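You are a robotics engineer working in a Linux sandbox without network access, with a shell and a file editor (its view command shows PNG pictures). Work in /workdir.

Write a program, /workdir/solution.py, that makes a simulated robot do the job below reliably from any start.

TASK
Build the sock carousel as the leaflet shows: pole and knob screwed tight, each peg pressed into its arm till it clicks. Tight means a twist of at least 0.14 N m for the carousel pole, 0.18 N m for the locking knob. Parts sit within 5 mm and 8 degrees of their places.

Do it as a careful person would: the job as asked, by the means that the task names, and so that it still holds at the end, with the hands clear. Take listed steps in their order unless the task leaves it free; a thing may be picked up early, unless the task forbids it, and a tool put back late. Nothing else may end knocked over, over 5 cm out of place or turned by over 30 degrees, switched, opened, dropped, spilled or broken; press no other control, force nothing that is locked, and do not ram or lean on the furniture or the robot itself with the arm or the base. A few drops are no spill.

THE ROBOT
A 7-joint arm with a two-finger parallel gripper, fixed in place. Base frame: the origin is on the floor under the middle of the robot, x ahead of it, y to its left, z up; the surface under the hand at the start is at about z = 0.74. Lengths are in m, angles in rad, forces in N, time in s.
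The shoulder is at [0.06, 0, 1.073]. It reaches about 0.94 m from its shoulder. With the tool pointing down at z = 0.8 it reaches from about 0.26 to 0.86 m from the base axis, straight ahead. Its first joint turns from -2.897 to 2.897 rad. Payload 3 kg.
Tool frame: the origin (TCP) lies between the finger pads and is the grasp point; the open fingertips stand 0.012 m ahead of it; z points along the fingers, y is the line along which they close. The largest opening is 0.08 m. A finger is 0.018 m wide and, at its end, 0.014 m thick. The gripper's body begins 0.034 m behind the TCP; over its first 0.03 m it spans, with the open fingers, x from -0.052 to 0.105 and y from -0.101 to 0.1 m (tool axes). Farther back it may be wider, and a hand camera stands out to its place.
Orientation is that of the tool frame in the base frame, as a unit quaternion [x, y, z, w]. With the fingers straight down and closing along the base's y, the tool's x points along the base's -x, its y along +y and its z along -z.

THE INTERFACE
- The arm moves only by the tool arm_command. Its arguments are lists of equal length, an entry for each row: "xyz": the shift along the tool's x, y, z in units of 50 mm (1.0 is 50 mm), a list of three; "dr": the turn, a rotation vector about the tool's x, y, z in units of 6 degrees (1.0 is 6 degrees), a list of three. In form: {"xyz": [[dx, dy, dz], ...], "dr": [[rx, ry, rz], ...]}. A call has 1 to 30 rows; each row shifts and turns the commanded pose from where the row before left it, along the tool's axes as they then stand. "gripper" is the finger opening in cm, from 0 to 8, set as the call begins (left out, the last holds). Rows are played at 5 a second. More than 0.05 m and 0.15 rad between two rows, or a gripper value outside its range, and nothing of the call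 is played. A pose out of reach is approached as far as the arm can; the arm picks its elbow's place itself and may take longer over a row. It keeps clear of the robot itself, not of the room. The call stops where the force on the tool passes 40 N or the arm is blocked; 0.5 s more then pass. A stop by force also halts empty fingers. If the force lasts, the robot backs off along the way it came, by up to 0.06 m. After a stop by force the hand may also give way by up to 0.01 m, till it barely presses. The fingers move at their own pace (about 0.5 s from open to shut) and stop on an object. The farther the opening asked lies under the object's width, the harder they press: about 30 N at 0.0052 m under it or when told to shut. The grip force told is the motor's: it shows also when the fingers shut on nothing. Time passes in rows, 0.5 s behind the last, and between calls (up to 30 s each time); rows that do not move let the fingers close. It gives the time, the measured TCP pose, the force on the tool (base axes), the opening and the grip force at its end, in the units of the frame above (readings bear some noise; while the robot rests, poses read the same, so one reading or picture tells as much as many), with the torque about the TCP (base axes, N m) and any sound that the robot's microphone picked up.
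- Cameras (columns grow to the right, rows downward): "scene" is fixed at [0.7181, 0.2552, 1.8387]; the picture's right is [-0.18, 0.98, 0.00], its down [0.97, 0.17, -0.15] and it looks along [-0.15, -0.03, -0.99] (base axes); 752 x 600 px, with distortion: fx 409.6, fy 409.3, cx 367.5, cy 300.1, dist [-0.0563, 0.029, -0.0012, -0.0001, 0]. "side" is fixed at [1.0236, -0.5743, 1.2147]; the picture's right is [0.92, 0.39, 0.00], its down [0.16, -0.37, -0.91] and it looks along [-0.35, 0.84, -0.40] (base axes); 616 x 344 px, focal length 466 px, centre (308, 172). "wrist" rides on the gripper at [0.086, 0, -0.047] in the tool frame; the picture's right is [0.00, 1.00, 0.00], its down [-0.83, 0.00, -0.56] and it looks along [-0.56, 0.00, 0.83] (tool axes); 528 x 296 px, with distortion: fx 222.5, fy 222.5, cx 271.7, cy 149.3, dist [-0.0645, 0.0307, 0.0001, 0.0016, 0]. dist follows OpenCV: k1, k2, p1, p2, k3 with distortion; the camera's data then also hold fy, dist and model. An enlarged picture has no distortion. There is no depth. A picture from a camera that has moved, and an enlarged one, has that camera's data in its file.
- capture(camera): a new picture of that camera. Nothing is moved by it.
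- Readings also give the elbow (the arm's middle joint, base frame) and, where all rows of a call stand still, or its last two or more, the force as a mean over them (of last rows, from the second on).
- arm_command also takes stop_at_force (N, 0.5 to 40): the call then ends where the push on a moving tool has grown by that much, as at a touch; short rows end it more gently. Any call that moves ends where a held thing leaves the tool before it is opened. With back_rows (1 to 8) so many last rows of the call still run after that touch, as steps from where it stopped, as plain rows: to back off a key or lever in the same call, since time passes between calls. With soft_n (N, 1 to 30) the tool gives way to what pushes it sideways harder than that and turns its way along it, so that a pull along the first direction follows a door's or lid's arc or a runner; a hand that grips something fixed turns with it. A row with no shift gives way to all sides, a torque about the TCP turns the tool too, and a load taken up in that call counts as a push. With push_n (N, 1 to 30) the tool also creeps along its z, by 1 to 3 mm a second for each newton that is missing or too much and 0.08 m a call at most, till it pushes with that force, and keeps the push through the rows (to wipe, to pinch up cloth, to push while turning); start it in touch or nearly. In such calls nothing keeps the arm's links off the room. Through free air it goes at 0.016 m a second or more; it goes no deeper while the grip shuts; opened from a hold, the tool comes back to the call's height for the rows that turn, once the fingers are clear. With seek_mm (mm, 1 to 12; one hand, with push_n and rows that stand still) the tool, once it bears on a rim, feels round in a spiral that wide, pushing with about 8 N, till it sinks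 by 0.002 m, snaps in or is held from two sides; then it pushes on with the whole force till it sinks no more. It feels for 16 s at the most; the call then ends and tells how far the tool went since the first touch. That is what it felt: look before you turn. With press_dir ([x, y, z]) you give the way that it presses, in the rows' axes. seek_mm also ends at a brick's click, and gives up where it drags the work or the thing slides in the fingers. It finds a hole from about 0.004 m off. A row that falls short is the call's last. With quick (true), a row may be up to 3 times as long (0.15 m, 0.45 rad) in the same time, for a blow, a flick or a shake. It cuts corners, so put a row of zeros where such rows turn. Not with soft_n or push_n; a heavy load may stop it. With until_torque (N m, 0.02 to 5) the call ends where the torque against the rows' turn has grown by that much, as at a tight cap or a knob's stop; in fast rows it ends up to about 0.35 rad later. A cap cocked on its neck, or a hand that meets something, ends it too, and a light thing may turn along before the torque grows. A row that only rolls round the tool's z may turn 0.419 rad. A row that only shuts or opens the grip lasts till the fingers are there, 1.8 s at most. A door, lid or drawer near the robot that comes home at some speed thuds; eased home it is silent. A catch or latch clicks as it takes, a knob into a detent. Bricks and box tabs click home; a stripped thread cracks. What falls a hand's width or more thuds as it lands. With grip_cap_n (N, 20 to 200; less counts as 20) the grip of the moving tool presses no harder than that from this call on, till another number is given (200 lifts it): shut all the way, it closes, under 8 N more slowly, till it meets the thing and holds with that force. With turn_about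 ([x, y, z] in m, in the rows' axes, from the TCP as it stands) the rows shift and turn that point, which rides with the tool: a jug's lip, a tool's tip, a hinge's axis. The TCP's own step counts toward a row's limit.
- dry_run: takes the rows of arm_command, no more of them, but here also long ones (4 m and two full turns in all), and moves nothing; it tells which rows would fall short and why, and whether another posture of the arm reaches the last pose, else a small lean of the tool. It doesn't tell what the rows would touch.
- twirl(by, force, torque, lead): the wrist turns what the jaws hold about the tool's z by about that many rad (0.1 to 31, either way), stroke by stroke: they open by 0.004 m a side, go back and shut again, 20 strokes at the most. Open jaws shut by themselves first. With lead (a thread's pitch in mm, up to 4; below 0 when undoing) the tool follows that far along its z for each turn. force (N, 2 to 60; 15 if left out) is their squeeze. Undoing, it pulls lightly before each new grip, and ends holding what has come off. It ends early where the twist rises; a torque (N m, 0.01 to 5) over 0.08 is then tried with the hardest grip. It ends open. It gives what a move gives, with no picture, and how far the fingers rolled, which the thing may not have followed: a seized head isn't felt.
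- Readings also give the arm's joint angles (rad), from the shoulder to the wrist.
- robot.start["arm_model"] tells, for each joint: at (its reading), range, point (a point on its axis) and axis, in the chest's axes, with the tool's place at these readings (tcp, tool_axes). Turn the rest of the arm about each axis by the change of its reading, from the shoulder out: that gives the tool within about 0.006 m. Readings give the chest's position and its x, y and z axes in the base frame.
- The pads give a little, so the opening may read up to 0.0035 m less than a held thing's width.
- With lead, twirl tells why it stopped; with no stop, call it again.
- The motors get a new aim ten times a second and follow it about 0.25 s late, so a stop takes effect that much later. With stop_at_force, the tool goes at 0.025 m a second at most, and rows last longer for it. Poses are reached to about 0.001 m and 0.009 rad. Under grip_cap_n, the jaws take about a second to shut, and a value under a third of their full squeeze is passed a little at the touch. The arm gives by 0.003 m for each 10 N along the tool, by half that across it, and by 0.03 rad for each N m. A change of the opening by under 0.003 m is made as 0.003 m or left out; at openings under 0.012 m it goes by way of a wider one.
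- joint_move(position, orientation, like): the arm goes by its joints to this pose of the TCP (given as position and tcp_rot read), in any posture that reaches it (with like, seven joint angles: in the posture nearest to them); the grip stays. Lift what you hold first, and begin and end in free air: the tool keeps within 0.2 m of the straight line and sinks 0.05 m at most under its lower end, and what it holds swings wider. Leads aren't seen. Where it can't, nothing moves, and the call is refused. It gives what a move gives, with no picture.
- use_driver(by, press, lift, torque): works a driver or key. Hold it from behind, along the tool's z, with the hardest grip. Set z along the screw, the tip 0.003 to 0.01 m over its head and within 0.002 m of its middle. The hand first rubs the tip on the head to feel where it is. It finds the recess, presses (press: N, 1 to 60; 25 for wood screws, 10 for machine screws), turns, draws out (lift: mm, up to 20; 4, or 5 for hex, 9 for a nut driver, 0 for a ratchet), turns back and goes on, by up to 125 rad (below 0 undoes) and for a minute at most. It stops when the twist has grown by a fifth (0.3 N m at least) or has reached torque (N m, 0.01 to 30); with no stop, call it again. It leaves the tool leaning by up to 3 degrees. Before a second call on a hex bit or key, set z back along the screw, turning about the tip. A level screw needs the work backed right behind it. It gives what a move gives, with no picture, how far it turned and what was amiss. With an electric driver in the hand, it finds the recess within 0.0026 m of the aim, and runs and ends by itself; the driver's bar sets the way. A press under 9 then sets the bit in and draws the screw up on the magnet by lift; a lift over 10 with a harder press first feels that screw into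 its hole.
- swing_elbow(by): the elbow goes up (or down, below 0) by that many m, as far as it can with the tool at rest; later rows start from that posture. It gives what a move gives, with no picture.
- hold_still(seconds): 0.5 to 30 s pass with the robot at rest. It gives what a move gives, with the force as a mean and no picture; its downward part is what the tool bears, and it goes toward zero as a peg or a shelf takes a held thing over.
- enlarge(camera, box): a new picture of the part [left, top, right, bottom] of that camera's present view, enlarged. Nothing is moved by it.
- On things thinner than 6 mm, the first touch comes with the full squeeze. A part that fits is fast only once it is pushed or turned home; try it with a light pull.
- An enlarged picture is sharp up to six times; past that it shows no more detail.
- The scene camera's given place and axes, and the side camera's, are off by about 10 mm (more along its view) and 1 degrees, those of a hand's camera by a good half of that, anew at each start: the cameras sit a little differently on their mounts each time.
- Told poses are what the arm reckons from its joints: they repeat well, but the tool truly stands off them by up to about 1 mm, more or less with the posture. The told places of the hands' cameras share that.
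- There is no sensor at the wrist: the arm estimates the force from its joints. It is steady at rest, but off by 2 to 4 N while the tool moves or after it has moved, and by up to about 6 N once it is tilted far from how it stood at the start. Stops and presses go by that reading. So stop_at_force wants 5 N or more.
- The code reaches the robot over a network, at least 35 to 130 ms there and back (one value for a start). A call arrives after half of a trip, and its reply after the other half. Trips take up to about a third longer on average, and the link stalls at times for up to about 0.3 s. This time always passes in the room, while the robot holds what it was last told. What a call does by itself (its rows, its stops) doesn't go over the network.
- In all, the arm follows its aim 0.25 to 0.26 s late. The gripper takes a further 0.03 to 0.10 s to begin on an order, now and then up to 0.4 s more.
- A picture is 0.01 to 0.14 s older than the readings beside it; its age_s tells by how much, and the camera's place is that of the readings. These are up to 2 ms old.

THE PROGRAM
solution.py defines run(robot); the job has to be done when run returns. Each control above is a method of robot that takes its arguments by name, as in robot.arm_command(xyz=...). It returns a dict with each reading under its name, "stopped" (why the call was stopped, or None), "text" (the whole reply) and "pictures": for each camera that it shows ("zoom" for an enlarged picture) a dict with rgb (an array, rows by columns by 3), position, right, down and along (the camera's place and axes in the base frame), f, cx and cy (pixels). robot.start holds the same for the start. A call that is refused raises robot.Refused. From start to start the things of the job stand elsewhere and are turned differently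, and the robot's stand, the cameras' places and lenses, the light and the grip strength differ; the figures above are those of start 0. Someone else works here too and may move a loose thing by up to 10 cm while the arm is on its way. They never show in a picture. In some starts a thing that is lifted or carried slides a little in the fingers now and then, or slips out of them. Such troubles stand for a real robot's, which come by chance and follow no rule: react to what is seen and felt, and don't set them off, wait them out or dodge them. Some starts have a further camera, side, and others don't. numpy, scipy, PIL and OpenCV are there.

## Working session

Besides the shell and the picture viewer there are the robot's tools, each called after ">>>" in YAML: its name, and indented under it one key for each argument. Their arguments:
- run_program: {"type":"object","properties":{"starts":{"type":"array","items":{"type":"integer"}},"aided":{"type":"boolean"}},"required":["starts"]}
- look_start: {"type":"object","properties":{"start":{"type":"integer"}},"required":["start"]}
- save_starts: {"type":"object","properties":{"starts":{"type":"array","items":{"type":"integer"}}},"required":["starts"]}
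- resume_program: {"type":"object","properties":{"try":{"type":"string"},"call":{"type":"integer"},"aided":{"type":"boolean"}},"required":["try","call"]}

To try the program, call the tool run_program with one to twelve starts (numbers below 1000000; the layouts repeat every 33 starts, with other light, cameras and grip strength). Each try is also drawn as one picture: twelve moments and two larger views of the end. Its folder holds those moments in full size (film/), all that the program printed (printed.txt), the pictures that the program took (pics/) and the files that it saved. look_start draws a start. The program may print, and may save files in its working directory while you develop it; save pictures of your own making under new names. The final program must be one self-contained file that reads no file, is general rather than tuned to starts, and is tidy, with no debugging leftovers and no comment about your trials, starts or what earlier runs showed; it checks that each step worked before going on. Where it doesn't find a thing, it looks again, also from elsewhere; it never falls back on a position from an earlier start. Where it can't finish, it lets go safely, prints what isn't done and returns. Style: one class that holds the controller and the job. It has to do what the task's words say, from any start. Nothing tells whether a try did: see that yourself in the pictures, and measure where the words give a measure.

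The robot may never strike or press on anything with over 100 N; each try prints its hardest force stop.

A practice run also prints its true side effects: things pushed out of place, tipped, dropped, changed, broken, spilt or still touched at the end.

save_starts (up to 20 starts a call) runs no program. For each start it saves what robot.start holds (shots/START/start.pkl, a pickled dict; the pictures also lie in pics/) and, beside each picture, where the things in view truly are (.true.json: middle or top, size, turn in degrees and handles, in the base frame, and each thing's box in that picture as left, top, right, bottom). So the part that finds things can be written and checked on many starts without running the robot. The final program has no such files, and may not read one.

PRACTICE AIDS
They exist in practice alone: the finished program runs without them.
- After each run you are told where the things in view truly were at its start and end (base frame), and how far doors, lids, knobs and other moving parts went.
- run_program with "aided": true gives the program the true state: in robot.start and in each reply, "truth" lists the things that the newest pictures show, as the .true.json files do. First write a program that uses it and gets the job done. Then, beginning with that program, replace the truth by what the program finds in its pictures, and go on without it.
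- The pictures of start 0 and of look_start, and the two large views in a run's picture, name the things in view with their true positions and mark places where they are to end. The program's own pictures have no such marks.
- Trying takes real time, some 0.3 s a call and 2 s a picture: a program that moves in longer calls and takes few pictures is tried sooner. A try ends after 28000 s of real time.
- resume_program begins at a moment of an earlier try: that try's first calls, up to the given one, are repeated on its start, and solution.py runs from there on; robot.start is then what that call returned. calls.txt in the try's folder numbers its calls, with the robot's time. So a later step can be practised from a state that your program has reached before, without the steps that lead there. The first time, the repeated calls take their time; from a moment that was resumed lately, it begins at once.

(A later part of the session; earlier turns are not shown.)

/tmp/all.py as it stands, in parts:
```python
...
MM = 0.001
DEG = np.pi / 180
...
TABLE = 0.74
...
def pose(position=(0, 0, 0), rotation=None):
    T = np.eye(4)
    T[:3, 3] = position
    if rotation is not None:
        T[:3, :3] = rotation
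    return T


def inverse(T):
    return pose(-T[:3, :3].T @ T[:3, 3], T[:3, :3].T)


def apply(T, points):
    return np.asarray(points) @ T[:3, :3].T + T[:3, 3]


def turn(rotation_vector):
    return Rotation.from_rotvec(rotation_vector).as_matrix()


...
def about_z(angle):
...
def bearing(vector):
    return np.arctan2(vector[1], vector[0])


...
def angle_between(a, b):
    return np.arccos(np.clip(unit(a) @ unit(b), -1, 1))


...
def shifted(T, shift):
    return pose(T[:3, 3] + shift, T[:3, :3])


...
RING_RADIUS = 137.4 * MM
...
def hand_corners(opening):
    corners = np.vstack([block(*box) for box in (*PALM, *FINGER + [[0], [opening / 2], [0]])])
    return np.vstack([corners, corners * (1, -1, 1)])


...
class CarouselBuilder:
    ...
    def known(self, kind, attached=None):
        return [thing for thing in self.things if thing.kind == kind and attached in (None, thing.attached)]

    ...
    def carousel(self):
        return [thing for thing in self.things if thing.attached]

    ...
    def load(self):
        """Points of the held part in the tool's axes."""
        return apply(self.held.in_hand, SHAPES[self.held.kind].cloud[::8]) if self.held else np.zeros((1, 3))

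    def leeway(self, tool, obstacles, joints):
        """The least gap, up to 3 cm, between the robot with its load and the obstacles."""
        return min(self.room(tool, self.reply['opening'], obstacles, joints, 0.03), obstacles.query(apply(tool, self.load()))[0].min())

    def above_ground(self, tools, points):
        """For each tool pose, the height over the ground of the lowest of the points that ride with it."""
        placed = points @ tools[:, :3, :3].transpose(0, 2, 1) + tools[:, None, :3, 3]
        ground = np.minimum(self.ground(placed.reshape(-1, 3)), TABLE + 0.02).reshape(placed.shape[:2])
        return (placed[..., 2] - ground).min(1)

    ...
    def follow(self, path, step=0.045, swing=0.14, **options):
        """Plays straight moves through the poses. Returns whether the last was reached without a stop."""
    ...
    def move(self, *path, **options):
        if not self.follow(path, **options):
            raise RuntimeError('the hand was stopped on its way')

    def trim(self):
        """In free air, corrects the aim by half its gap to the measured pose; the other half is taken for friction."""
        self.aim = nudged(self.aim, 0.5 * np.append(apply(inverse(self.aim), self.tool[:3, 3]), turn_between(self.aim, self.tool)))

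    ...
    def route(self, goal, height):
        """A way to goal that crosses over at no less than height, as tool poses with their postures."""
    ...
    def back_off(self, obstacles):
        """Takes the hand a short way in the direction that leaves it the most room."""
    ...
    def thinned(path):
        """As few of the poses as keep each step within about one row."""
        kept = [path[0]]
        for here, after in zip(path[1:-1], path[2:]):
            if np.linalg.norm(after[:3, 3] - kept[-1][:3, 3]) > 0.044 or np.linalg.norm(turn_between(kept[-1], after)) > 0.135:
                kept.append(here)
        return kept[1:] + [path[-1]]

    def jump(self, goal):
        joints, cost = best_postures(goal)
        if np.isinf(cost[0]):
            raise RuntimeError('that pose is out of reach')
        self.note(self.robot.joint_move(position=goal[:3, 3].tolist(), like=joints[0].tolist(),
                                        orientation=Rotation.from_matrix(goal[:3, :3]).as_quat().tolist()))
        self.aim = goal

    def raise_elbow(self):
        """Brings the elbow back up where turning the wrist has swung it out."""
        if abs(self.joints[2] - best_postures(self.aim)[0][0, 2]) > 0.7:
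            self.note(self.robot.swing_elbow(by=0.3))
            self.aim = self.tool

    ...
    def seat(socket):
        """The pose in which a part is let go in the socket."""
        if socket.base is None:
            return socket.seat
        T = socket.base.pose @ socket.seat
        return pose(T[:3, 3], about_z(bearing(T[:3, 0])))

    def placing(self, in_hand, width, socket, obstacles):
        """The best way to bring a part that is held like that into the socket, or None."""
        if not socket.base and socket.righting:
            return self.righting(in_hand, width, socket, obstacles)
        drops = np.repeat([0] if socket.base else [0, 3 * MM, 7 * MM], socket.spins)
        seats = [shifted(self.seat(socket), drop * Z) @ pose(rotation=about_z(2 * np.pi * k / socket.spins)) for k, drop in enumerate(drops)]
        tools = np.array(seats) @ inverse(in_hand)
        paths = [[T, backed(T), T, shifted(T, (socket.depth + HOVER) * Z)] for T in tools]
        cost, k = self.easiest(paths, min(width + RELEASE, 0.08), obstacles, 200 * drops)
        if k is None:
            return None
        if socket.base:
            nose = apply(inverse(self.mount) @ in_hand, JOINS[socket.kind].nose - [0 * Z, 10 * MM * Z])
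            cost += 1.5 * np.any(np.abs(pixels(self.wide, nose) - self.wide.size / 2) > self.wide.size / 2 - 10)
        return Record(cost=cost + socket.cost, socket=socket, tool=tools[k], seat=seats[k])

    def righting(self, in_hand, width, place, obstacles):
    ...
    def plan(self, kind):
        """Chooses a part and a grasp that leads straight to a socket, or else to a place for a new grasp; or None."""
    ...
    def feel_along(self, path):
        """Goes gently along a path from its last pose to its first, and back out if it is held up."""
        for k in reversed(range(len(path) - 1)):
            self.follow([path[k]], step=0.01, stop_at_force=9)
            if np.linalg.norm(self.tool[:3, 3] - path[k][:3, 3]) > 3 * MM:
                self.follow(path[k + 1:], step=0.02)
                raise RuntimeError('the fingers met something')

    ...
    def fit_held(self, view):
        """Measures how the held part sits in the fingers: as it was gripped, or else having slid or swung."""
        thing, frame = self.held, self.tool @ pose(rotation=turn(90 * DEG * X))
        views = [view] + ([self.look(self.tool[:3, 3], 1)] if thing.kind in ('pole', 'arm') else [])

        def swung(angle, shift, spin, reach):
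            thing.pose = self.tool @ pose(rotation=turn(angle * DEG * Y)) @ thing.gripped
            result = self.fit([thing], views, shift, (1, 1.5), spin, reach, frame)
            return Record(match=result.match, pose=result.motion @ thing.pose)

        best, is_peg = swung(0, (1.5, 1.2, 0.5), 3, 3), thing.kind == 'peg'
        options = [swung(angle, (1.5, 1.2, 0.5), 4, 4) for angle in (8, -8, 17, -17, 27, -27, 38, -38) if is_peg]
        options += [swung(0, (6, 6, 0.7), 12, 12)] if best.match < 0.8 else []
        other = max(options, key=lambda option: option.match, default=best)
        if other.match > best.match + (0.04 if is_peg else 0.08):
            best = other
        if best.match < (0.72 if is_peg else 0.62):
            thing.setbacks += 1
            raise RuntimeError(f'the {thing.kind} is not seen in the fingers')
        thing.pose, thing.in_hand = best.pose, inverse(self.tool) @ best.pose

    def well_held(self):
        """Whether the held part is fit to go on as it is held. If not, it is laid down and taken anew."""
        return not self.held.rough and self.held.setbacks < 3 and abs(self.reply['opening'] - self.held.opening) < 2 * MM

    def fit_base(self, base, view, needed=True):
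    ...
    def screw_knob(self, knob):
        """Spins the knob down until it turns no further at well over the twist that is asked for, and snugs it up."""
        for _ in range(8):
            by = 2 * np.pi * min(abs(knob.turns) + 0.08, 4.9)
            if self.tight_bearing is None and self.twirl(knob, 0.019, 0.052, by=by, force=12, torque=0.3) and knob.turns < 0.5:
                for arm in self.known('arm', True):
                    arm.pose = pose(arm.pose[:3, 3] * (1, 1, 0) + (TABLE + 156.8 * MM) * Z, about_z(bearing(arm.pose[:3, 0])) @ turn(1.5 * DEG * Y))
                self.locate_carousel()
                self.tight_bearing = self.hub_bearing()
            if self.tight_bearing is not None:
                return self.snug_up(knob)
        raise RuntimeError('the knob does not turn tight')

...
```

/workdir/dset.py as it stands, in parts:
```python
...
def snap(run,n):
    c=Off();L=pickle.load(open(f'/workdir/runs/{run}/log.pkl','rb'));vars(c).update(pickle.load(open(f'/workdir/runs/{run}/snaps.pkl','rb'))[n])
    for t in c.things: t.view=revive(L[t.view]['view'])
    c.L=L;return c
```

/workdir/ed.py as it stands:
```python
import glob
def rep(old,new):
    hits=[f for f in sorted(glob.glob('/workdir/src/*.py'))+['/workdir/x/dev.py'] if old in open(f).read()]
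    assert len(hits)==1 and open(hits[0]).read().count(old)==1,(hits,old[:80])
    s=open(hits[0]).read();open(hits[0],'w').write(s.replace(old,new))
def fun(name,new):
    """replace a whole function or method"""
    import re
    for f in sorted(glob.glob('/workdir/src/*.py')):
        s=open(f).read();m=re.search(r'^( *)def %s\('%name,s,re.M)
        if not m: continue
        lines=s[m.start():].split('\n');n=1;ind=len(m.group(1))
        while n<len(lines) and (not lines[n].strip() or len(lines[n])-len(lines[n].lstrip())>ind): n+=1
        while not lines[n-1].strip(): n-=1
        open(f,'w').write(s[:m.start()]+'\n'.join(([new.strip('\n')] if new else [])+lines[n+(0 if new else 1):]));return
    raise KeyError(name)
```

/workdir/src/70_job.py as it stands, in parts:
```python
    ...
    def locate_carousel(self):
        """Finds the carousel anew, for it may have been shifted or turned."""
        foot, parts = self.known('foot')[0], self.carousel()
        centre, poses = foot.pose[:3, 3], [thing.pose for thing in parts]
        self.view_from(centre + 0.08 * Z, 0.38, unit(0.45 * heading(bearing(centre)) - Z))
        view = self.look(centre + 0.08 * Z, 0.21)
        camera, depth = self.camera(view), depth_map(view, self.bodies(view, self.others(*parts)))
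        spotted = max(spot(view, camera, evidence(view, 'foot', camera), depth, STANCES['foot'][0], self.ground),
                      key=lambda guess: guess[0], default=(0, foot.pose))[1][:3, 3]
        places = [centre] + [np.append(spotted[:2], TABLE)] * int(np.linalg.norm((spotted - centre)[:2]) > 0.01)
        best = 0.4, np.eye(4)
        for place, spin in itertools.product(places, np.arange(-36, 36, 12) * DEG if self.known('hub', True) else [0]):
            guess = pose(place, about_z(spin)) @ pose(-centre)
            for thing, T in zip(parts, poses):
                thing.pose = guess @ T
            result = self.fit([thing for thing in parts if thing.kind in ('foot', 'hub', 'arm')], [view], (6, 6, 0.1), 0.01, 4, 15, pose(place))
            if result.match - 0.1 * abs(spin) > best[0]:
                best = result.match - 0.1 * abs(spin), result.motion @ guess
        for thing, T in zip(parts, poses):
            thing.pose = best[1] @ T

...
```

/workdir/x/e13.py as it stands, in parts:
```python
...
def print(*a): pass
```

```bash
cd /workdir && cat > /tmp/e.py <<'E'
from ed import *
rep("""                for arm in self.known('arm', True):
                    arm.pose = pose(arm.pose[:3, 3] * (1, 1, 0) + (TABLE + 156.8 * MM) * Z, about_z(bearing(arm.pose[:3, 0])) @ turn(1.5 * DEG * Y))
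""","""                for arm in self.known('arm', True):  # the knob squares the arms up in their slots
                    arm.pose = self.seat(arm.socket) @ pose(rotation=turn(1.5 * DEG * Y))
                    arm.pose[2, 3] = TABLE + 156.8 * MM
""")
fun('travel','''
    def lowest_way(self, goal, obstacles):
        """The lowest way to goal that keeps the hand, the arm and what is held clear of everything, or None.

        It is given as the poses that can be passed at speed: narrow stretches at its two ends are left out.
        """
        riding, best = np.vstack([self.load(), hand_corners(self.reply['opening'])]), (15 * MM, None)
        for height in TABLE + np.array([0, 0.12, 0.18, 0.24, 0.3, 0.36, 0.44]):
            way = self.route(goal, height)
            if way is None:
                continue
            tools, across = np.array([T for T, _ in way]), np.array([q is not None for _, q in way])
            leeways = np.array([self.leeway(T, obstacles, q) for T, q in way])
            gaps = np.minimum(leeways, self.above_ground(tools, riding) / 1.5)
            away = np.linalg.norm(tools[:, None, :3, 3] - tools[[0, -1], :3, 3], axis=2)
            wanted = np.minimum(np.where(across, 0.025, 0.004), (gaps[[0, -1]] - 1.5 * MM + 0.3 * away).min(1))
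            lack, narrow, top = (wanted - gaps).max(), np.flatnonzero((leeways < 0.01) & ~across), across.argmax()
            if lack < best[0]:
                first, last = max(narrow[narrow < top], default=-1) + 1, min(narrow[narrow > top], default=0) - 1
                best = lack, [tools[first], tools[top], *self.thinned(tools[across]), tools[last]]
            if lack <= 0:
                break
        return best[1]

    def travel(self, goal):
        """Goes to goal: at speed through the open, and gently where it is narrow."""
        self.raise_elbow()
        obstacles = self.obstacles()
        way = self.lowest_way(goal, obstacles)
        if way is None or way[0][2, 3] > self.aim[2, 3] + 5 * MM and not self.follow(way[:1], step=0.01, stop_at_force=15):
            self.back_off(obstacles)
            raise RuntimeError('there is no free way for the hand')
        if not self.follow(way[1:]):
            if self.reply['stopped'] and 'force' in self.reply['stopped']:
                raise RuntimeError('the hand met something')
            self.follow([shifted(self.aim, max(0, TABLE + 0.4 - self.aim[2, 3]) * Z)])
            self.jump(shifted(goal, max(0, TABLE + 0.38 - goal[2, 3]) * Z))
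            self.move(way[-1])
        self.trim()
        if way[-1][2, 3] > goal[2, 3] + 5 * MM:
            self.feel_along([goal, way[-1]])
''')
rep("""        thing.pose, thing.in_hand = best.pose, inverse(self.tool) @ best.pose

    def well_held(self):
        \"\"\"Whether the held part is fit to go on as it is held. If not, it is laid down and taken anew.\"\"\"
        return not self.held.rough and self.held.setbacks < 3 and abs(self.reply['opening'] - self.held.opening) < 2 * MM
""","""        before, thing.pose, thing.in_hand = thing.in_hand, best.pose, inverse(self.tool) @ best.pose
        if angle_between(before[:3, 2], thing.in_hand[:3, 2]) > 10 * DEG:
            thing.gripped = thing.in_hand
            raise RuntimeError(f'the {thing.kind} has swung in the fingers')

    def end_on(self, kind, in_hand):
        \"\"\"Whether a peg that is held like that points at the camera, so that a swing of it would not show.\"\"\"
        return kind == 'peg' and angle_between(in_hand[:3, 2], self.mount[:3, 3] - in_hand[:3, 3]) < 12 * DEG

    def well_held(self):
        \"\"\"Whether the held part is fit to go on as it is held. If not, it is laid down and taken anew.\"\"\"
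        thing = self.held
        tries = 1 if self.end_on(thing.kind, thing.in_hand) else 3
        return not thing.rough and thing.setbacks < tries and abs(self.reply['opening'] - thing.opening) < 2 * MM
""")
rep("""self.wide.size / 2 - 10)
""","""self.wide.size / 2 - 10)
            cost += 0.5 * self.end_on(socket.kind, in_hand)
""")
E
PYTHONPATH=$PYTHONPATH:. python3 /tmp/e.py; cat lib.py; sed -n 779,900p runs/051_start24/debug.txt | cut -c1-210
```

```text
import glob,pickle,json,time,sys
open('/tmp/all.py','w').write(_s:=''.join(open(_f).read() for _f in sorted(glob.glob('/workdir/src/[0-8]*.py'))));exec(compile(_s,'/tmp/all.py','exec'))
np.set_printoptions(precision=4,suppress=True,linewidth=170)
def draw(view,items,scale=1,label=''):
    im=cv2.resize(view.rgb,None,fx=scale,fy=scale,interpolation=cv2.INTER_CUBIC)
    for it in items:
        shape,T=it[:2]
        p,n,s=expected_edges(shape,T,view,it[2] if len(it)>2 else ())
        for w in pixels(view,apply(T,p)): cv2.circle(im,tuple(np.rint(((w+.5)*scale-.5)*16).astype(int)),12,(255,255,0) if shape.colour!='white' else (255,0,0),-1,cv2.LINE_AA,4)
    cv2.putText(im,label,(3,14),0,.5,(0,255,255),1)
    return im
def sheet(ims,cols,out='/workdir/v/a.png'):
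    h=max(i.shape[0] for i in ims);w=max(i.shape[1] for i in ims);M=np.zeros((h*((len(ims)+cols-1)//cols),w*cols,3),np.uint8)
    for k,i in enumerate(ims): M[k//cols*h:k//cols*h+i.shape[0],k%cols*w:k%cols*w+i.shape[1]]=i
    cv2.imwrite(out,M[...,::-1])
@ 371 advance peg 0
> attach peg
> pick peg
> plan peg
  plan peg [736. 316. 749.] c1.6 slant 23 lean 0 w22 o36   2 in_hand [45.3  0.  31.5]
   .372 806.7 [ 285.7  423.2 1102.3] F [0.0, -0.2, -2.2] Mz -0.01 o 0.0359 q [1.0, -0.5, 0.1, 2.7, 0.0, 0.2, -3.1]
> travel
   .373 813.3 [ 518.6  472.2 1041.8] F [-0.1, -0.1, -1.2] Mz -0.02 o 0.0359 q [0.7, 0.2, 0.1, 2.0, 0.1, 0.6, -1.4]
   .374 819.9 [716.2 369.9 879. ] F [0.8, 1.3, -0.4] Mz -0.14 o 0.0359 q [0.6, 0.9, -0.2, 1.2, 0.5, 1.2, 0.3]
   .375 822.7 [747.9 305.8 814.7] F [-1.5, 1.2, -3.1] Mz -0.07 o 0.0359 q [0.4, 1.2, -0.2, 0.9, 0.6, 1.3, 0.9]
look 81
> observe
  fit peg tray [81] match [0.76] n 285 [-2.4  0.5  0. ] [ 0.  -0.   0.5  0. ] at [619.8 443.2 740. ] tilt 0.0
  fit peg [81] match [0.95] n 82 [-0.2  1.4  3.5] [-0.2 -0.5  0.2  1.3] at [708.7 343.1 747.5] tilt 82.6
  fit peg [8, 81] match [0.86 0.95] n 102 [-0.3  0.1  0.8] [ 4.7 -1.5  0.8 37.5] at [708.2 343.1 749.8] tilt 84.8
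> plan peg
  plan peg [735. 317. 753.] c1.1 slant 31 lean 6 w22 o36   2 in_hand [42.5 -0.  36. ]
   .377 825.7 [747.4 305.8 819.4] F [-0.5, 1.8, -1.6] Mz -0.03 o 0.0359 q [0.4, 1.1, -0.2, 0.9, 0.7, 1.3, 0.8]
   .378 828.7 [747.2 306.  759.7] F [-0.6, 2.2, -0.5] Mz 0.02 o 0.0359 q [0.4, 1.3, -0.1, 0.8, 0.7, 1.3, 0.8]
   .379 829.7 [747.2 306.1 759.8] F [-0.4, 2.0, -0.5] Mz 0.01 o 0.0207 q [0.4, 1.3, -0.1, 0.8, 0.7, 1.3, 0.8]
   .380 832.7 [747.1 305.5 819.5] F [-0.5, 1.2, -1.1] Mz -0.1 o 0.0207 q [0.4, 1.1, -0.1, 0.9, 0.6, 1.3, 0.8]
< pick cpu 3.3
> insert
> view_from 0.17
> travel
   .381 839.5 [584.1 413.6 935.4] F [0.5, 1.3, -1.9] Mz 0.13 o 0.0207 q [0.6, 0.5, 0.1, 1.7, 0.3, 1.0, -1.1]
   .382 846.1 [345.4 426.  991.7] F [1.1, 1.5, -1.6] Mz -0.08 o 0.0207 q [0.6, -0.1, 0.4, 2.4, -0.0, 0.6, -2.8]
look 82
  fit arm [82] match [0.15] n 134 [-0.1  1.9 -0.2] [-0.3 -0.5 -1.5  0. ] at [340.4 515.1 895.5] tilt 1.1
  fit arm [82] match [0.93] n 137 [-1.7 11.5 -0.8] [0.4 0.5 3.4 0. ] at [337.8 515.1 897.2] tilt 2.1
> travel
   .384 849.5 [417.8 404.4 992.6] F [0.4, 1.5, 1.0] Mz -0.06 o 0.0207 q [0.6, 0.7, 0.3, 1.3, 0.0, 2.1, -2.9]
   .385 850.9 [417.5 404.3 971.1] F [-0.2, 2.6, 0.6] Mz 0.04 o 0.0207 q [0.6, 0.7, 0.3, 1.3, 0.0, 2.1, -2.9]
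look 83
  fit peg [83] match [0.89] n 54 [0.4 0.1 0.1] [  0.1  -0.2  -1.2 -16.3] at [414.5 402.3 916.1] tilt 1.4
  fit arm [83] match [0.9] n 136 [-0.4  0.7 -0.4] [-1.3 -0.9 -0.3  0. ] at [338.7 516.4 894.6] tilt 1.3
   .387 851.9 [417.7 404.5 965.1] F [0.3, 3.1, 0.7] Mz 0.02 o 0.0207 q [0.6, 0.8, 0.3, 1.3, 0.0, 2.1, -2.9]
look 84
  fit peg [84] match [0.93] n 57 [ 0.5 -0.  -0.1] [ -0.   -0.   -1.3 -15.9] at [414.  401.5 910.2] tilt 0.1
  fit arm [84] match [0.9] n 135 [-0.2  0.1  0.1] [-0.5  0.  -0.1  0. ] at [338.9 516.7 894.9] tilt 1.7
   .389 852.9 [416.5 404.5 959.2] F [-0.7, 1.9, -0.3] Mz 0.06 o 0.0207 q [0.6, 0.8, 0.3, 1.3, 0.0, 2.1, -2.9]
   .390 853.7 [417.4 405.1 959.7] F [-0.2, 2.1, -0.8] Mz 0.02 o 0.0207 q [0.6, 0.8, 0.3, 1.3, 0.0, 2.1, -2.9]
   .391 854.4 [417.5 405.1 959.8] F [-0.1, 2.2, -0.9] Mz 0.01 o 0.0207 q [0.6, 0.8, 0.3, 1.3, 0.0, 2.1, -2.9]
   .392 855.2 [417.5 405.1 959.8] F [-0.1, 2.3, -0.9] Mz 0.02 o 0.0207 q [0.6, 0.8, 0.3, 1.3, 0.0, 2.1, -2.9]
   .393 856.5 [417.4 403.9 954.1] F [-0.7, 2.8, 2.6] Mz 0.19 o 0.0207 q [0.6, 0.8, 0.3, 1.3, 0.0, 2.1, -2.9] stopped in row 3: the force on the tool changed by as much as was asked; the commanded pose now lies 
   .394 865.9 [418.9 406.5 949.6] F [-1.1, 1.7, 2.3] Mz 0.1 o 0.0207 q [0.6, 0.8, 0.3, 1.3, 0.0, 2.0, -2.9] the tool went since the first touch: [0.001, 0.0022, -0.0044] stopped in row 2: it sank and bears agai
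   .395 867.4 [418.6 407.4 936.9] F [-0.5, 2.5, 3.5] Mz 0.11 o 0.0207 q [0.6, 0.8, 0.3, 1.3, 0.0, 2.0, -2.9] stopped in row 5: the force on the tool changed by as much as was asked; the commanded pose now lies 
   .396 870.4 [419.  406.8 992.2] F [-0.3, 2.9, 0.2] Mz 0.11 o 0.0207 q [0.6, 0.8, 0.3, 1.2, 0.0, 2.1, -2.8]
! insert RuntimeError('the peg does not go in')
< attach cpu 4.0
@ 396 advance peg 1
> attach peg
> insert
> view_from 0.17
> travel
   .397 873.9 [379.3 453.7 992. ] F [0.1, 1.9, 0.4] Mz 0.06 o 0.0207 q [0.6, 0.2, 0.4, 2.0, -0.0, 1.1, -2.9]
look 85
  fit arm [85] match [0.18] n 123 [ 0.2  1.4 -0.2] [-0.2 -0.5 -0.6  0. ] at [341.3 518.  893.5] tilt 1.6
  fit arm [85] match [0.18] n 124 [ 1.3  2.1 -0.5] [-0.  -0.2 -0.3 -0. ] at [342.  517.1 893.7] tilt 1.6
> locate_carousel
> view_from 0.38
> travel
   .399 880.8 [ 305.7  385.4 1081.6] F [0.2, 1.6, -1.5] Mz -0.02 o 0.0207 q [0.6, -0.2, 0.3, 2.3, 0.3, 1.2, 0.6]
   .400 882.3 [ 293.5  377.  1094.2] F [0.1, 1.9, -0.9] Mz 0.06 o 0.0207 q [0.5, -0.3, 0.3, 2.3, 0.4, 1.3, 1.0]
look 86
  fit foot [86] match [0.88 0.17 0.03 0.21 0.2  0.1  0.03] n 260 [4.1 3.2 0. ] [-0.   0.  -3.6 -0. ] at [339.9 515.3 739.5] tilt 0.0
  fit foot [86] match [0.89 0.   0.03 0.39 0.14 0.   0.07] n 274 [ 3.7  3.1 -0. ] [-0. -0.  5.  0.] at [339.5 515.2 739.5] tilt 0.0
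  fit foot [86] match [0.9  0.   0.17 0.23 0.28 0.   0.03] n 256 [ 3.8  3.2 -0. ] [-0.  -0.   2.2  0. ] at [339.5 515.3 739.5] tilt 0.0
  fit foot [86] match [0.79 0.5  0.73 0.83 0.69 0.77 0.43] n 291 [ 2.  -0.2 -0. ] [ 0.  -0.   8.7  0. ] at [337.8 512.  739.5] tilt 0.0
  fit foot [86] match [0.84 0.4  0.84 0.9  0.69 0.91 0.53] n 255 [ 2.  -0.1 -0. ] [ 0.  -0.  -3.3 -0. ] at [337.8 512.  739.5] tilt 0.0
  fit foot [86] match [0.73 0.4  0.68 0.81 0.71 0.72 0.27] n 293 [ 2.2 -0.2 -0. ] [  0.   -0.  -15.2  -0. ] at [338.  511.9 739.5] tilt 0.0
  fit foot [86] match [0.25 0.08 0.   0.03 0.33 0.38 0.31] n 212 [ -6.8 -11.   -0. ] [ 0.  -0.   0.5 -0. ] at [400.6 433.2 740. ] tilt 0.0
  fit foot [86] match [0.56 0.   0.   0.16 1.   0.35 0.03] n 173 [-0.6  1.8 -0. ] [ 0.  -0.   3.2  0. ] at [406.8 446.  740. ] tilt 0.0
  fit foot [86] match [0.38 0.   0.   0.3  0.5  0.32 0.11] n 153 [4.  1.7 0. ] [-0.   0.   1.7  0. ] at [411.4 445.9 740. ] tilt 0.0
  fit foot [86] match [0.57 0.   0.   0.38 1.   0.21 0.05] n 174 [-0.1  3.5  0. ] [-0.   0.  -3.6 -0. ] at [407.3 447.7 740. ] tilt 0.0
  fit foot [86] match [0.53 0.   0.   0.12 0.25 0.14 0.25] n 172 [ 0.3  2.1 -0. ] [ 0.  -0.  -0.4 -0. ] at [407.7 446.2 740. ] tilt 0.0
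  fit foot [86] match [0.46 0.5  0.11 0.23 0.   0.29 0.17] n 188 [ 3.6 -0.7  0. ] [0.  0.  5.9 0. ] at [410.9 443.5 740. ] tilt 0.0
   .402 885.1 [ 293.5  377.  1093.8] F [0.1, 1.9, -0.9] Mz 0.09 o 0.0207 q [0.5, -0.3, 0.3, 2.3, 0.4, 1.3, 1.0]
! insert RuntimeError('the arm is not seen in its place')
@ 402 advance peg 2
> attach peg
> insert
> view_from 0.17
> travel
   .403 891.3 [444.4 475.5 992.4] F [1.2, 0.9, -1.6] Mz -0.01 o 0.0207 q [0.6, 0.3, 0.4, 1.9, -0.1, 1.0, -1.8]
look 87
  fit arm [87] match [0.89] n 105 [-0.2  0.6 -0.1] [0.2 1.  1.7 0. ] at [337.6 514.8 897.2] tilt 2.4
> travel
   .405 895.7 [436.3 414.  991.6] F [-0.7, 1.7, -0.4] Mz 0.09 o 0.0207 q [0.3, 0.6, 0.4, 1.6, 0.5, 1.7, -2.4]
   .406 897.1 [436.  414.7 971.9] F [-1.7, 1.7, -1.5] Mz 0.02 o 0.0207 q [0.3, 0.6, 0.4, 1.7, 0.5, 1.6, -2.4]
look 88
  fit peg [88] match [0.54] n 59 [ 1.5  1.8 -0.1] [-0.2  0.3  0.1 -1.7] at [429.1 415.9 915.3] tilt 1.5
  fit peg [88] match [0.65] n 55 [-1.6  3.8 -0.2] [-0.2  0.4  6.6 -8. ] at [419.8 417.8 917.8] tilt 8.0
  fit arm [88] match [0.96] n 71 [ 0.1  0.8 -0.5] [ 0.1 -0.4 -0.1  0. ] at [338.3 515.4 895.8] tilt 2.0
   .408 898.2 [441.6 414.2 965.2] F [-0.6, 1.7, -1.9] Mz 0.04 o 0.0207 q [0.3, 0.5, 0.4, 1.7, 0.4, 1.5, -2.4]
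look 89
  fit peg [89] match [0.66] n 56 [ 0.5  0.4 -0.2] [-0.1  0.1 -0.7  0.1] at [443.4 413.9 910. ] tilt 7.1
  fit peg [89] match [0.7] n 54 [-5.1 -1.2 -0.3] [-0.1 -0.2  6.7 19.6] at [434.  415.9 915.3] tilt 0.5
  fit arm [89] match [0.93] n 71 [-0.3 -0.2  0.3] [ 0.  -0.   0.2 -0. ] at [337.7 515.1 896.1] tilt 2.0
   .410 899.3 [436.3 415.5 960.5] F [0.5, 3.2, -1.6] Mz 0.2 o 0.0207 q [0.3, 0.6, 0.4, 1.7, 0.5, 1.6, -2.4]
   .411 900.1 [436.5 415.1 959.2] F [0.2, 3.3, -2.4] Mz 0.19 o 0.0207 q [0.3, 0.6, 0.4, 1.7, 0.5, 1.6, -2.4]
   .412 902.1 [438.4 414.1 926. ] F [2.7, 1.3, 3.4] Mz 0.12 o 0.0207 q [0.3, 0.6, 0.4, 1.7, 0.5, 1.6, -2.4]
> release
   .413 903.1 [437.4 415.4 924.7] F [-0.7, 2.3, 1.0] Mz 0.08 o 0.0318 q [0.3, 0.7, 0.4, 1.7, 0.5, 1.6, -2.4] heard: thud
   .414 904.3 [473.7 406.7 949.4] F [-1.4, 1.8, -1.5] Mz 0.05 o 0.0318 q [0.3, 0.7, 0.4, 1.5, 0.4, 1.7, -2.4]
> check_seated peg peg
look 90
  fit peg [90] match [0.] n 51 [-0. -0.  0.] [ 0. -0.  0.  0.] at [431.8 416.1 856.4] tilt 0.4
> locate_carousel
> view_from 0.38
> travel
   .416 910.4 [ 298.5  479.2 1117.1] F [0.5, 1.1, 0.0] Mz 0.02 o 0.0318 q [0.8, 0.0, 0.3, 1.9, 0.1, 1.4, 0.4]
look 91
  fit foot [91] match [0.92 0.5  0.06 0.38 0.05 0.   0.05] n 255 [ 1.3  3.7 -0. ] [-0.   0.   3.5  0. ] at [339.1 515.7 739.5] tilt 0.0
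  fit foot [91] match [0.89 0.17 0.   0.14 0.22 0.   0.05] n 257 [ 1.4  4.1 -0. ] [-0.   0.   3.3  0. ] at [339.2 516.1 739.5] tilt 0.0
  fit foot [91] match [0.68 0.18 0.71 0.74 1.   0.78 0.77] n 288 [-1.1 -0.2 -0. ] [ 0.  -0.  11.4  0. ] at [336.7 511.8 739.5] tilt 0.0
  fit foot [91] match [0.66 0.17 0.91 0.93 1.   0.94 0.76] n 235 [-1.4 -0.2 -0. ] [ 0.  -0.  -0.4 -0. ] at [336.4 511.8 739.5] tilt 0.0
  fit foot [91] match [0.56 0.09 0.69 0.76 1.   0.8  0.75] n 288 [-1.2 -0.2 -0. ] [  0.   -0.  -12.5  -0. ] at [336.6 511.8 739.5] tilt 0.0
  fit foot [91] match [0.92 0.2  0.17 0.06 0.05 0.1  0.02] n 255 [ 1.2  3.6 -0. ] [ 0.   0.  -2.7 -0. ] at [339.  515.6 739.5] tilt 0.0
look 92
  fit peg [92] match [0.32] n 34 [-0.9 -0.  -3. ] [-0.6 -0.8 -0.  -0.8] at [429.4 414.7 853.4] tilt 1.4
! check_seated RuntimeError('the peg has not stayed in its place')
```

```bash
cd /workdir && cat > /tmp/e.py <<'E'
from ed import *
rep("""                for arm in self.known('arm', True):  # the knob squares the arms up in their slots
                    arm.pose = self.seat(arm.socket) @ pose(rotation=turn(1.5 * DEG * Y))
                    arm.pose[2, 3] = TABLE + 156.8 * MM
""","")
rep("""        foot, parts = self.known('foot')[0], self.carousel()
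        centre, poses""","""        foot, parts = self.known('foot')[0], self.carousel()
        if any(knob.turns < 0.5 for knob in self.known('knob', True)):  # the knob holds the arms square in their slots
            for arm in self.known('arm', True):
                arm.pose = self.seat(arm.socket) @ pose(rotation=turn(1.5 * DEG * Y))
                arm.pose[2, 3] = TABLE + 156.8 * MM
        centre, poses""")
E
PYTHONPATH=$PYTHONPATH:. python3 /tmp/e.py; cat > /tmp/t.py <<'E'
from dset import *
# offline check of lowest_way on the state before the force stop
c=snap('051_start24',461)
for arm in c.known('arm',True):
    print(np.round(apply(inverse(c.seat(arm.socket))@arm.pose,RING_RADIUS*X)*1e3,1))
t=time.time();p=c.plan('peg');print(time.time()-t,p and p.path[-1][:3,3])
if p:
    c.reply['opening']=p.opening
    w=c.lowest_way(p.path[-1],c.obstacles());print(c.aim[:3,3],[np.round(T[:3,3]*1e3) for T in (w[0],w[1],w[-2],w[-1])])
E
OMP_NUM_THREADS=1 PYTHONPATH=$PYTHONPATH:. python3 /tmp/t.py; sed -n 1005,1111p runs/051_start24/debug.txt | cut -c1-190
```

```text
[136.3   1.2  -3.5]
[136.5  -0.9  -3.5]
[136.2   4.1  -4.7]
[138.   -1.5  -4. ]
[136.5   0.8  -3.3]
7.462501525878906e-05 None
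@ 461 advance peg 0
> attach peg
> pick peg
   .462 1003.7 [ 286.9  425.1 1103.1] F [0.2, 2.1, -1.6] Mz -0.11 o 0.0799 q [0.5, -0.3, 0.5, 2.2, 0.1, 1.1, -0.1]
> view_from 0.36
> travel
   .463 1006.2 [ 470.7  450.3 1016.2] F [-0.1, 1.1, -0.1] Mz -0.01 o 0.0799 q [0.5, 0.6, 0.4, 1.3, -0.1, 1.8, 0.2]
look 102
> observe
  fit peg tray [102] match [0.86] n 272 [1.  0.8 0. ] [ 0.  -0.   0.3  0. ] at [620.2 444.2 740. ] tilt 0.0
  found peg [450.  512.6 749.5] tilt 84 merit 1.67
> plan peg
  plan peg [450. 513. 750.] c6.8 slant 23 lean 0 w40 o54 rough stage 3 in_hand [ 16.6 -21.5   4.5]
< plan cpu 13.0
   .465 1021.3 [ 470.6  450.4 1016.4] F [0.1, 1.0, -0.2] Mz -0.02 o 0.0548 q [0.5, 0.6, 0.4, 1.3, -0.1, 1.8, 0.2]
> travel
   .466 1027.3 [487.4 511.  897.6] F [-0.5, 0.5, -0.6] Mz -0.07 o 0.0548 q [0.1, 0.8, 0.8, 1.7, -0.2, 1.0, -1.8] stopped in row 25: the force on the tool passed its limit at 48 N (the readin
! travel RuntimeError('the hand met something')
< pick cpu 14.5
< attach cpu 14.5
@ 466 advance peg 1
> attach peg
> pick peg
> plan peg
  plan peg [450. 513. 750.] c6.6 slant 23 lean 0 w40 o54 rough stage 3 in_hand [ 16.6 -21.5   4.5]
< plan cpu 12.7
> travel
   .467 1041.3 [488.1 510.7 899.3] F [0.3, 0.7, -0.6] Mz -0.02 o 0.0548 q [0.5, 0.6, 0.4, 1.7, 0.2, 1.0, -2.0] out of reach, approached as far as the arm can: row 1
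   .468 1043.5 [477.9 504.9 833.1] F [-0.6, 1.3, -1.9] Mz -0.06 o 0.0548 q [0.5, 0.7, 0.4, 1.7, 0.2, 0.9, -2.0]
look 103
> observe
  fit peg tray [103] match [1.] n 96 [ 1.4 -0.4 -0. ] [-0.  -0.  -0.2 -0. ] at [621.8 443.8 740. ] tilt 0.0
  fit peg [103] match [0.95] n 77 [ 0.6 -1.6  1.2] [  1.4   0.5  -0.5 -12.4] at [485.8 524.1 746.6] tilt 83.7
  fit peg [102, 103] match [0.68 0.96] n 96 [-0.3  0.1 -0.2] [  1.3   0.9   0.1 -12.7] at [485.4 524.4 746.1] tilt 83.3
> plan peg
  plan peg [450. 511. 751.] c6.4 slant 23 lean 0 w40 o54 rough stage 3 in_hand [ 16.6 -21.5   6.1]
< plan cpu 13.1
   .470 1058.1 [478.9 503.2 835.1] F [-0.3, 1.9, -2.0] Mz -0.05 o 0.0548 q [0.5, 0.7, 0.4, 1.7, 0.2, 0.9, -2.1]
   .471 1060.3 [479.  504.5 795.2] F [1.0, -0.1, -0.2] Mz 0.01 o 0.0548 q [0.5, 0.8, 0.3, 1.6, 0.1, 0.9, -2.1]
   .472 1062.5 [464.9 510.6 758.2] F [1.7, 0.3, -0.7] Mz 0.02 o 0.0548 q [0.5, 0.9, 0.3, 1.6, 0.1, 0.8, -2.1]
   .473 1063.7 [465.  510.4 758.2] F [1.6, 0.1, -0.6] Mz 0.01 o 0.0129 q [0.5, 0.9, 0.3, 1.6, 0.1, 0.8, -2.1]
   .474 1067.5 [479.3 503.9 834.7] F [0.5, 0.4, -1.2] Mz -0.04 o 0.0129 q [0.5, 0.7, 0.3, 1.7, 0.2, 0.9, -2.1]
< pick cpu 26.6
> put_down
> travel
   .475 1073.6 [ 56.  602.1 807. ] F [0.2, 1.3, -1.4] Mz 0.06 o 0.0129 q [1.5, 0.6, -0.1, 2.2, -0.9, 0.0, 1.1]
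   .476 1075.9 [ 56.9 602.5 762.8] F [-0.2, 1.0, -0.9] Mz 0.03 o 0.0129 q [1.7, 0.7, -0.2, 2.1, -0.9, -0.1, 1.2]
> release
   .477 1076.9 [ 57.1 602.2 762.2] F [-0.2, 1.5, -0.6] Mz 0.04 o 0.0511 q [1.7, 0.7, -0.2, 2.1, -0.9, -0.1, 1.2]
   .478 1078.1 [ 54.1 583.7 802.7] F [-0.6, 0.0, -1.8] Mz 0.01 o 0.0511 q [1.7, 0.5, -0.2, 2.2, -0.9, -0.0, 1.2]
> pick peg
> plan peg
  plan peg [ 56. 617. 755.] c1.4 slant 38 lean 0 w22 o36   2 in_hand [36.4  0.  40.1]
   .479 1081.5 [ 53.7 583.6 802.8] F [-0.7, 0.5, -1.7] Mz 0.01 o 0.0359 q [1.7, 0.5, -0.2, 2.2, -0.9, -0.0, 1.2]
> travel
   .480 1086.0 [ 48.4 630.  819.6] F [2.3, 0.7, 0.4] Mz -0.18 o 0.0359 q [1.5, 1.0, 0.3, 1.2, -0.5, 1.6, -0.2]
look 104
> observe
  fit peg tray [104] match [0.] n 0 [0. 0. 0.] [0. 0. 0. 0.] at [621.8 443.8 740. ] tilt 0.0
  fit peg tray [104] match [0.] n 0 [0. 0. 0.] [0. 0. 0. 0.] at [621.8 443.8 740. ] tilt 0.0
  fit peg [104] match [0.09] n 82 [2.8 2.6 0.4] [-0.2 -0.1 -2.8 -2.1] at [ 75.5 586.4 750.7] tilt 82.2
  fit peg [103, 104] match [0.   0.09] n 82 [0.2 0.  0.1] [-0.5  0.  -0.5  0.4] at [ 75.4 586.3 751.1] tilt 82.6
  found peg [ 62.5 620.2 755.8] tilt 84 merit 1.93
> plan peg
  plan peg [ 62. 620. 756.] c1.3 slant 38 lean 0 w22 o36   2 in_hand [37.5  0.  39. ]
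> travel
   .482 1092.4 [ 66.8 635.4 819.5] F [0.7, 2.8, 0.8] Mz -0.05 o 0.0359 q [1.3, 1.1, 0.3, 1.1, -0.1, 1.7, 0.3]
look 105
> observe
  fit peg tray [105] match [0.] n 0 [0. 0. 0.] [0. 0. 0. 0.] at [621.8 443.8 740. ] tilt 0.0
  fit peg tray [105] match [0.] n 0 [0. 0. 0.] [0. 0. 0. 0.] at [621.8 443.8 740. ] tilt 0.0
  fit peg [105] match [0.96] n 81 [-0.2 -0.   0.5] [-1.3  2.6  0.  17.8] at [ 52.2 583.9 753.4] tilt 85.7
  fit peg [104, 105] match [0.98 0.96] n 161 [ 0.1  0.1 -0.6] [ 2.7  3.7  0.5 36. ] at [ 52.4 584.1 751.7] tilt 84.0
> plan peg
  plan peg [ 62. 620. 756.] c1.3 slant 38 lean 0 w22 o36   2 in_hand [37.7  0.  38.8]
   .484 1096.2 [ 66.6 635.5 819.7] F [0.8, 2.8, 0.6] Mz -0.05 o 0.0359 q [1.3, 1.1, 0.3, 1.1, -0.1, 1.7, 0.3]
   .485 1099.2 [ 66.8 635.3 759.6] F [2.1, 1.9, -0.2] Mz -0.03 o 0.0359 q [1.3, 1.2, 0.3, 1.0, -0.1, 1.6, 0.3]
   .486 1100.2 [ 66.6 635.3 759.6] F [1.3, 1.6, 0.5] Mz 0.01 o 0.0207 q [1.3, 1.2, 0.3, 1.0, -0.1, 1.6, 0.3]
   .487 1103.2 [ 66.5 635.7 819.1] F [1.5, 1.3, -0.2] Mz -0.23 o 0.0207 q [1.3, 1.1, 0.3, 1.1, -0.1, 1.7, 0.3]
< pick cpu 8.9
> insert
> view_from 0.17
> travel
   .488 1107.2 [285.3 459.5 993.5] F [1.5, 0.9, -0.9] Mz 0.01 o 0.0207 q [0.8, -0.0, 0.3, 2.3, 0.0, 0.9, -1.3]
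look 106
  fit arm [106] match [0.97] n 115 [-1.4 -1.7  0. ] [ 0.1 -0.8 -1.  -0. ] at [337.6 513.8 895. ] tilt 0.7
> travel
   .490 1108.2 [285.1 459.6 993.4] F [1.6, 1.0, -0.8] Mz 0.01 o 0.0207 q [0.8, -0.0, 0.3, 2.3, -0.0, 0.9, -1.3] out of reach, approached as far as the arm can: row 1
   .491 1111.0 [252.  407.5 992.3] F [-0.5, 2.6, -1.8] Mz 0.09 o 0.0207 q [0.7, -0.0, 0.2, 2.4, 0.8, 1.2, -2.3]
   .492 1112.4 [251.8 407.9 972.2] F [-0.5, 1.6, -0.9] Mz 0.05 o 0.0207 q [0.7, 0.0, 0.2, 2.4, 0.8, 1.2, -2.4]
look 107
  fit peg [107] match [1.] n 54 [ 0.2  0.  -0.2] [-0.6  0.9 -0.5 36.2] at [249.6 407.3 918.4] tilt 1.4
  fit arm [107] match [0.93] n 137 [-0.7  1.2 -0.9] [-0.2  0.   0.   0. ] at [339.  513.6 894.2] tilt 0.8
   .494 1113.4 [253.  407.6 964.4] F [-0.6, 1.7, -0.1] Mz 0.04 o 0.0207 q [0.7, 0.0, 0.2, 2.4, 0.9, 1.2, -2.4]
look 108
  fit peg [108] match [0.96] n 53 [0.4 0.2 0.1] [-0.3  0.8  0.   8.2] at [250.3 408.7 910.3] tilt 0.8
  fit arm [108] match [0.99] n 136 [-0.1  0.2 -0.2] [-0.2  0.1 -0.   0. ] at [339.3 513.5 894.2] tilt 0.9
   .496 1114.4 [253.3 407.5 959.1] F [-1.1, 1.8, -0.8] Mz 0.04 o 0.0207 q [0.7, 0.0, 0.2, 2.4, 0.9, 1.2, -2.4]
   .497 1116.4 [253.6 407.4 924. ] F [-0.6, 2.0, -0.3] Mz 0.12 o 0.0207 q [0.7, 0.1, 0.2, 2.4, 0.9, 1.1, -2.5]
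> release
   .498 1117.3 [253.6 407.4 924.1] F [-0.6, 2.1, -0.1] Mz 0.12 o 0.0318 q [0.7, 0.1, 0.2, 2.4, 0.9, 1.1, -2.5]
   .499 1118.5 [282.7 393.3 955.8] F [0.3, 1.5, -0.4] Mz -0.01 o 0.0318 q [0.6, 0.1, 0.2, 2.4, 0.8, 1.2, -2.4]
> check_seated peg peg
look 109
  fit peg [109] match [0.98] n 51 [ 0.  -0.3  0.1] [  1.1  -0.8  -0.2 -19.2] at [251.9 408.7 856.7] tilt 1.5
< attach cpu 36.8
@ 500 advance peg 0
```

```bash
cd /workdir && cat mc.py mc2.py; nproc; free -g; tail -60 runs/050_start24/calls.txt | cut -c1-150; ls runs/050_start24/pics | tail -5
```

```text
from t4 import *
def built(s):
    c,_=setup(s);c.things=[t for t in c.things if t.kind in FIXTURES]
    for kind in ['pole','hub']+['arm']*5+['knob']+['peg']*4:
        k=c.open_sockets(kind)[0];T=c.seat(k)
        if kind=='pole': T[2,3]-=.005
        if kind=='peg': T[2,3]-=.0145
        t=Record(kind=kind,pose=T,attached=True,misses=[],view=None);c.things.append(t);c.sockets=[q for q in c.sockets if q is not k];c.add_to_carousel(t)
    return c
def randpeg(r):
    cl=SHAPES['peg'].cloud;com=np.array([0,0,.042])
    while 1:
        p=np.array([r.uniform(-.025,.17),r.uniform(-.145,.1),0]);yaw=r.uniform(0,2*np.pi);best=None
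        for pitch in np.arange(60,120,2)*DEG:
            T=pose(p,about_z(yaw)@turn(pitch*Y))@pose(-.03*Z);q=apply(T,cl);ax,ay=abs(q[:,0]),abs(q[:,1])
            g=np.where((ax<.1246)&(ay<.15),np.where((ax>.1216)|(ay>.147),.012,.004),0)
            T[2,3]+=(g-q[:,2]).max();h=apply(T,com)[2]
            if best is None or h<best[0]: best=h,T
        q=apply(best[1],cl)
        if ((abs(q[:,0]-.115)<.003)&(abs(q[:,1]+.1048)<.013)).any() or (np.hypot(q[:,0]-.07,q[:,1]-.105)<.005).any(): continue
        return best[1]
def cheapest(c,t,rough):
    g=c.grasps(t,c.others(t),rough);best=np.inf
    for k in g.order:
        if g.costs[k]>=best-.7: break
        if np.isfinite(c.grasp_strain(g,k)) and g.costs[k]+g.strains[k]<best-.7:
            w=c.way_out(g,k)
            if w: best=min(best,g.costs[k]+g.strains[k]+w.cost)
    return best
if __name__=='__main__':
  tot={}
  for s in map(int,sys.argv[2:]):
    c=built(s);tray=c.known('peg tray')[0];home=tray.pose;r=np.random.default_rng(s);base=list(c.things);o=[]
    for i in range(int(sys.argv[1])):
        L=randpeg(r);res='none'
        for name,dx,rough in (('sq',0,0),('rough',0,1),('slid',.085,0),('slidrough',.085,1)):
            tray.pose=home@pose(-dx*X);t=Record(kind='peg',pose=tray.pose@L,attached=False,misses=[],view=None);c.things=base+[t]
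            if apply(L,.045*Z)[0]>.122: t.pose=home@L
            if cheapest(c,t,rough)<8: res=name;break
        tot[res]=tot.get(res,0)+1
        if res not in('sq','rough'):
            a=apply(L,[(0,0,0),(0,0,.052)])*1e3;o.append('%s t(%d,%d)h(%d,%d)r%d'%(res,*a[0,:2],*a[1,:2],np.linalg.norm(apply(home@L,.03*Z)[:2])*1e3))
    print(s,' | '.join(o),flush=True)
  print(tot)
from mc import *
def simpush(t,path):
    d=(path[0]-path[1])[:3,3];n=int(np.linalg.norm(d)/MM);way=unit(d)
    for i in range(n+1):
        T=shifted(path[1],d*i/n)
        for _ in range(6):
            cl=apply(t.pose,SHAPES['peg'].cloud);ins=inside_hand(apply(inverse(T),cl),0)
            if not ins.any(): break
            com=apply(t.pose,.04*Z);r=(cl[ins].mean(0)-com)[:2];rp=np.array([-r[1],r[0]]);f=np.linalg.solve(np.eye(2)+np.outer(rp,rp)/.018**2,way[:2]*.0005)
            t.pose=pose(com+np.append(f,0),about_z(rp@f/.018**2))@pose(-com)@t.pose
def loc(c,t):
    a=apply(inverse(c.known('peg tray')[0].pose)@t.pose,[(0,0,0),(0,0,.052)])*1e3;return 't(%d,%d)h(%d,%d)r%d'%(*a[0,:2],*a[1,:2],np.linalg.norm(c.middle(t)[:2])*1e3)
if __name__=='__main__':
  for s in map(int,sys.argv[2:]):
    c=built(s);tray=c.known('peg tray')[0];home=tray.pose;r=np.random.default_rng(s);base=list(c.things)
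    def slide(tray,path):
        m=path[1]@inverse(path[2]);o.append('slide%d'%(np.linalg.norm((path[1]-path[2])[:3,3])*1e3))
        for t in [t for t in c.things if c.lies_in(tray,t)]: t.pose=m@t.pose
    c.slide=slide
    for i in range(int(sys.argv[1])):
        L=randpeg(r);tray.pose=home;c.tray_home=None;t=Record(kind='peg',pose=home@L,attached=False,misses=[],view=None);c.things=base+[t];o=[loc(c,t)];t0=time.time()
        if np.linalg.norm(apply(t.pose,.03*Z)[:2])>.955: continue
        ok=lambda:cheapest(c,t,0)<8 or cheapest(c,t,1)<8
        if ok(): continue
        if c.shut_in(c.middle(t)):
            c.things=[q for q in base if q.kind not in('arm','peg','knob')]+[t]
            if ok(): print(s,*o,'early OK');continue
            c.things=base+[t]
        for c.failures in range(4):
            if c.draw_tray('peg') and ok(): o.append('OK');break
            p=c.plan_shove('peg')
            if not p: o.append('NOSHOVE');break
            simpush(t,p.path);o.append('sh%d/%d '%(np.linalg.norm((p.path[0]-p.path[1])[:3,3])*1e3-9,np.arccos(-p.path[0][2,2])/DEG)+loc(c,t))
            if ok(): o.append('OK');break
        c.failures=0
        print(s,*o,'%.0fs'%(time.time()-t0),flush=True)
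2
               total        used        free      shared  buff/cache   available
Mem:               3           0           2           0           0           3
Swap:              0           0           0
420 911.9 s arm_command
421 914.8 s arm_command
422 916.8 s arm_command
423 921.2 s arm_command
424 922.4 s arm_command
425 924.5 s arm_command
426 924.6 s enlarge
427 937.9 s arm_command
428 941.7 s arm_command
429 941.8 s enlarge
430 955.7 s arm_command
431 958.7 s arm_command
432 960.0 s arm_command
433 964.0 s arm_command
434 965.4 s arm_command
435 970.0 s arm_command
436 970.1 s enlarge
437 987.2 s arm_command
438 994.0 s arm_command
439 994.1 s enlarge
440 1011.8 s arm_command
441 1014.8 s arm_command
442 1016.1 s arm_command
443 1019.9 s arm_command
444 1021.1 s arm_command
445 1026.0 s arm_command
446 1026.1 s enlarge
447 1039.9 s arm_command
448 1042.3 s arm_command
449 1042.4 s enlarge
450 1055.1 s arm_command
451 1058.0 s arm_command
452 1059.4 s arm_command
453 1063.4 s arm_command
454 1064.5 s arm_command
455 1067.7 s arm_command
456 1067.8 s enlarge
457 1089.3 s arm_command
458 1091.9 s arm_command
459 1092.0 s enlarge
460 1115.5 s arm_command
461 1118.4 s arm_command
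462 1120.0 s arm_command
463 1124.0 s arm_command
464 1125.2 s arm_command
465 1127.6 s arm_command
466 1127.6 s enlarge
467 1158.8 s arm_command
468 1158.9 s enlarge
469 1193.1 s arm_command
470 1193.2 s enlarge
471 1224.3 s arm_command
472 1224.4 s enlarge
473 1258.8 s arm_command
474 1258.9 s enlarge
475 1290.8 s arm_command
476 1290.9 s enlarge
477 1323.3 s arm_command
478 1323.4 s enlarge
479 1354.6 s arm_command
519_zoom.png
521_zoom.json
521_zoom.png
523_zoom.json
523_zoom.png
```

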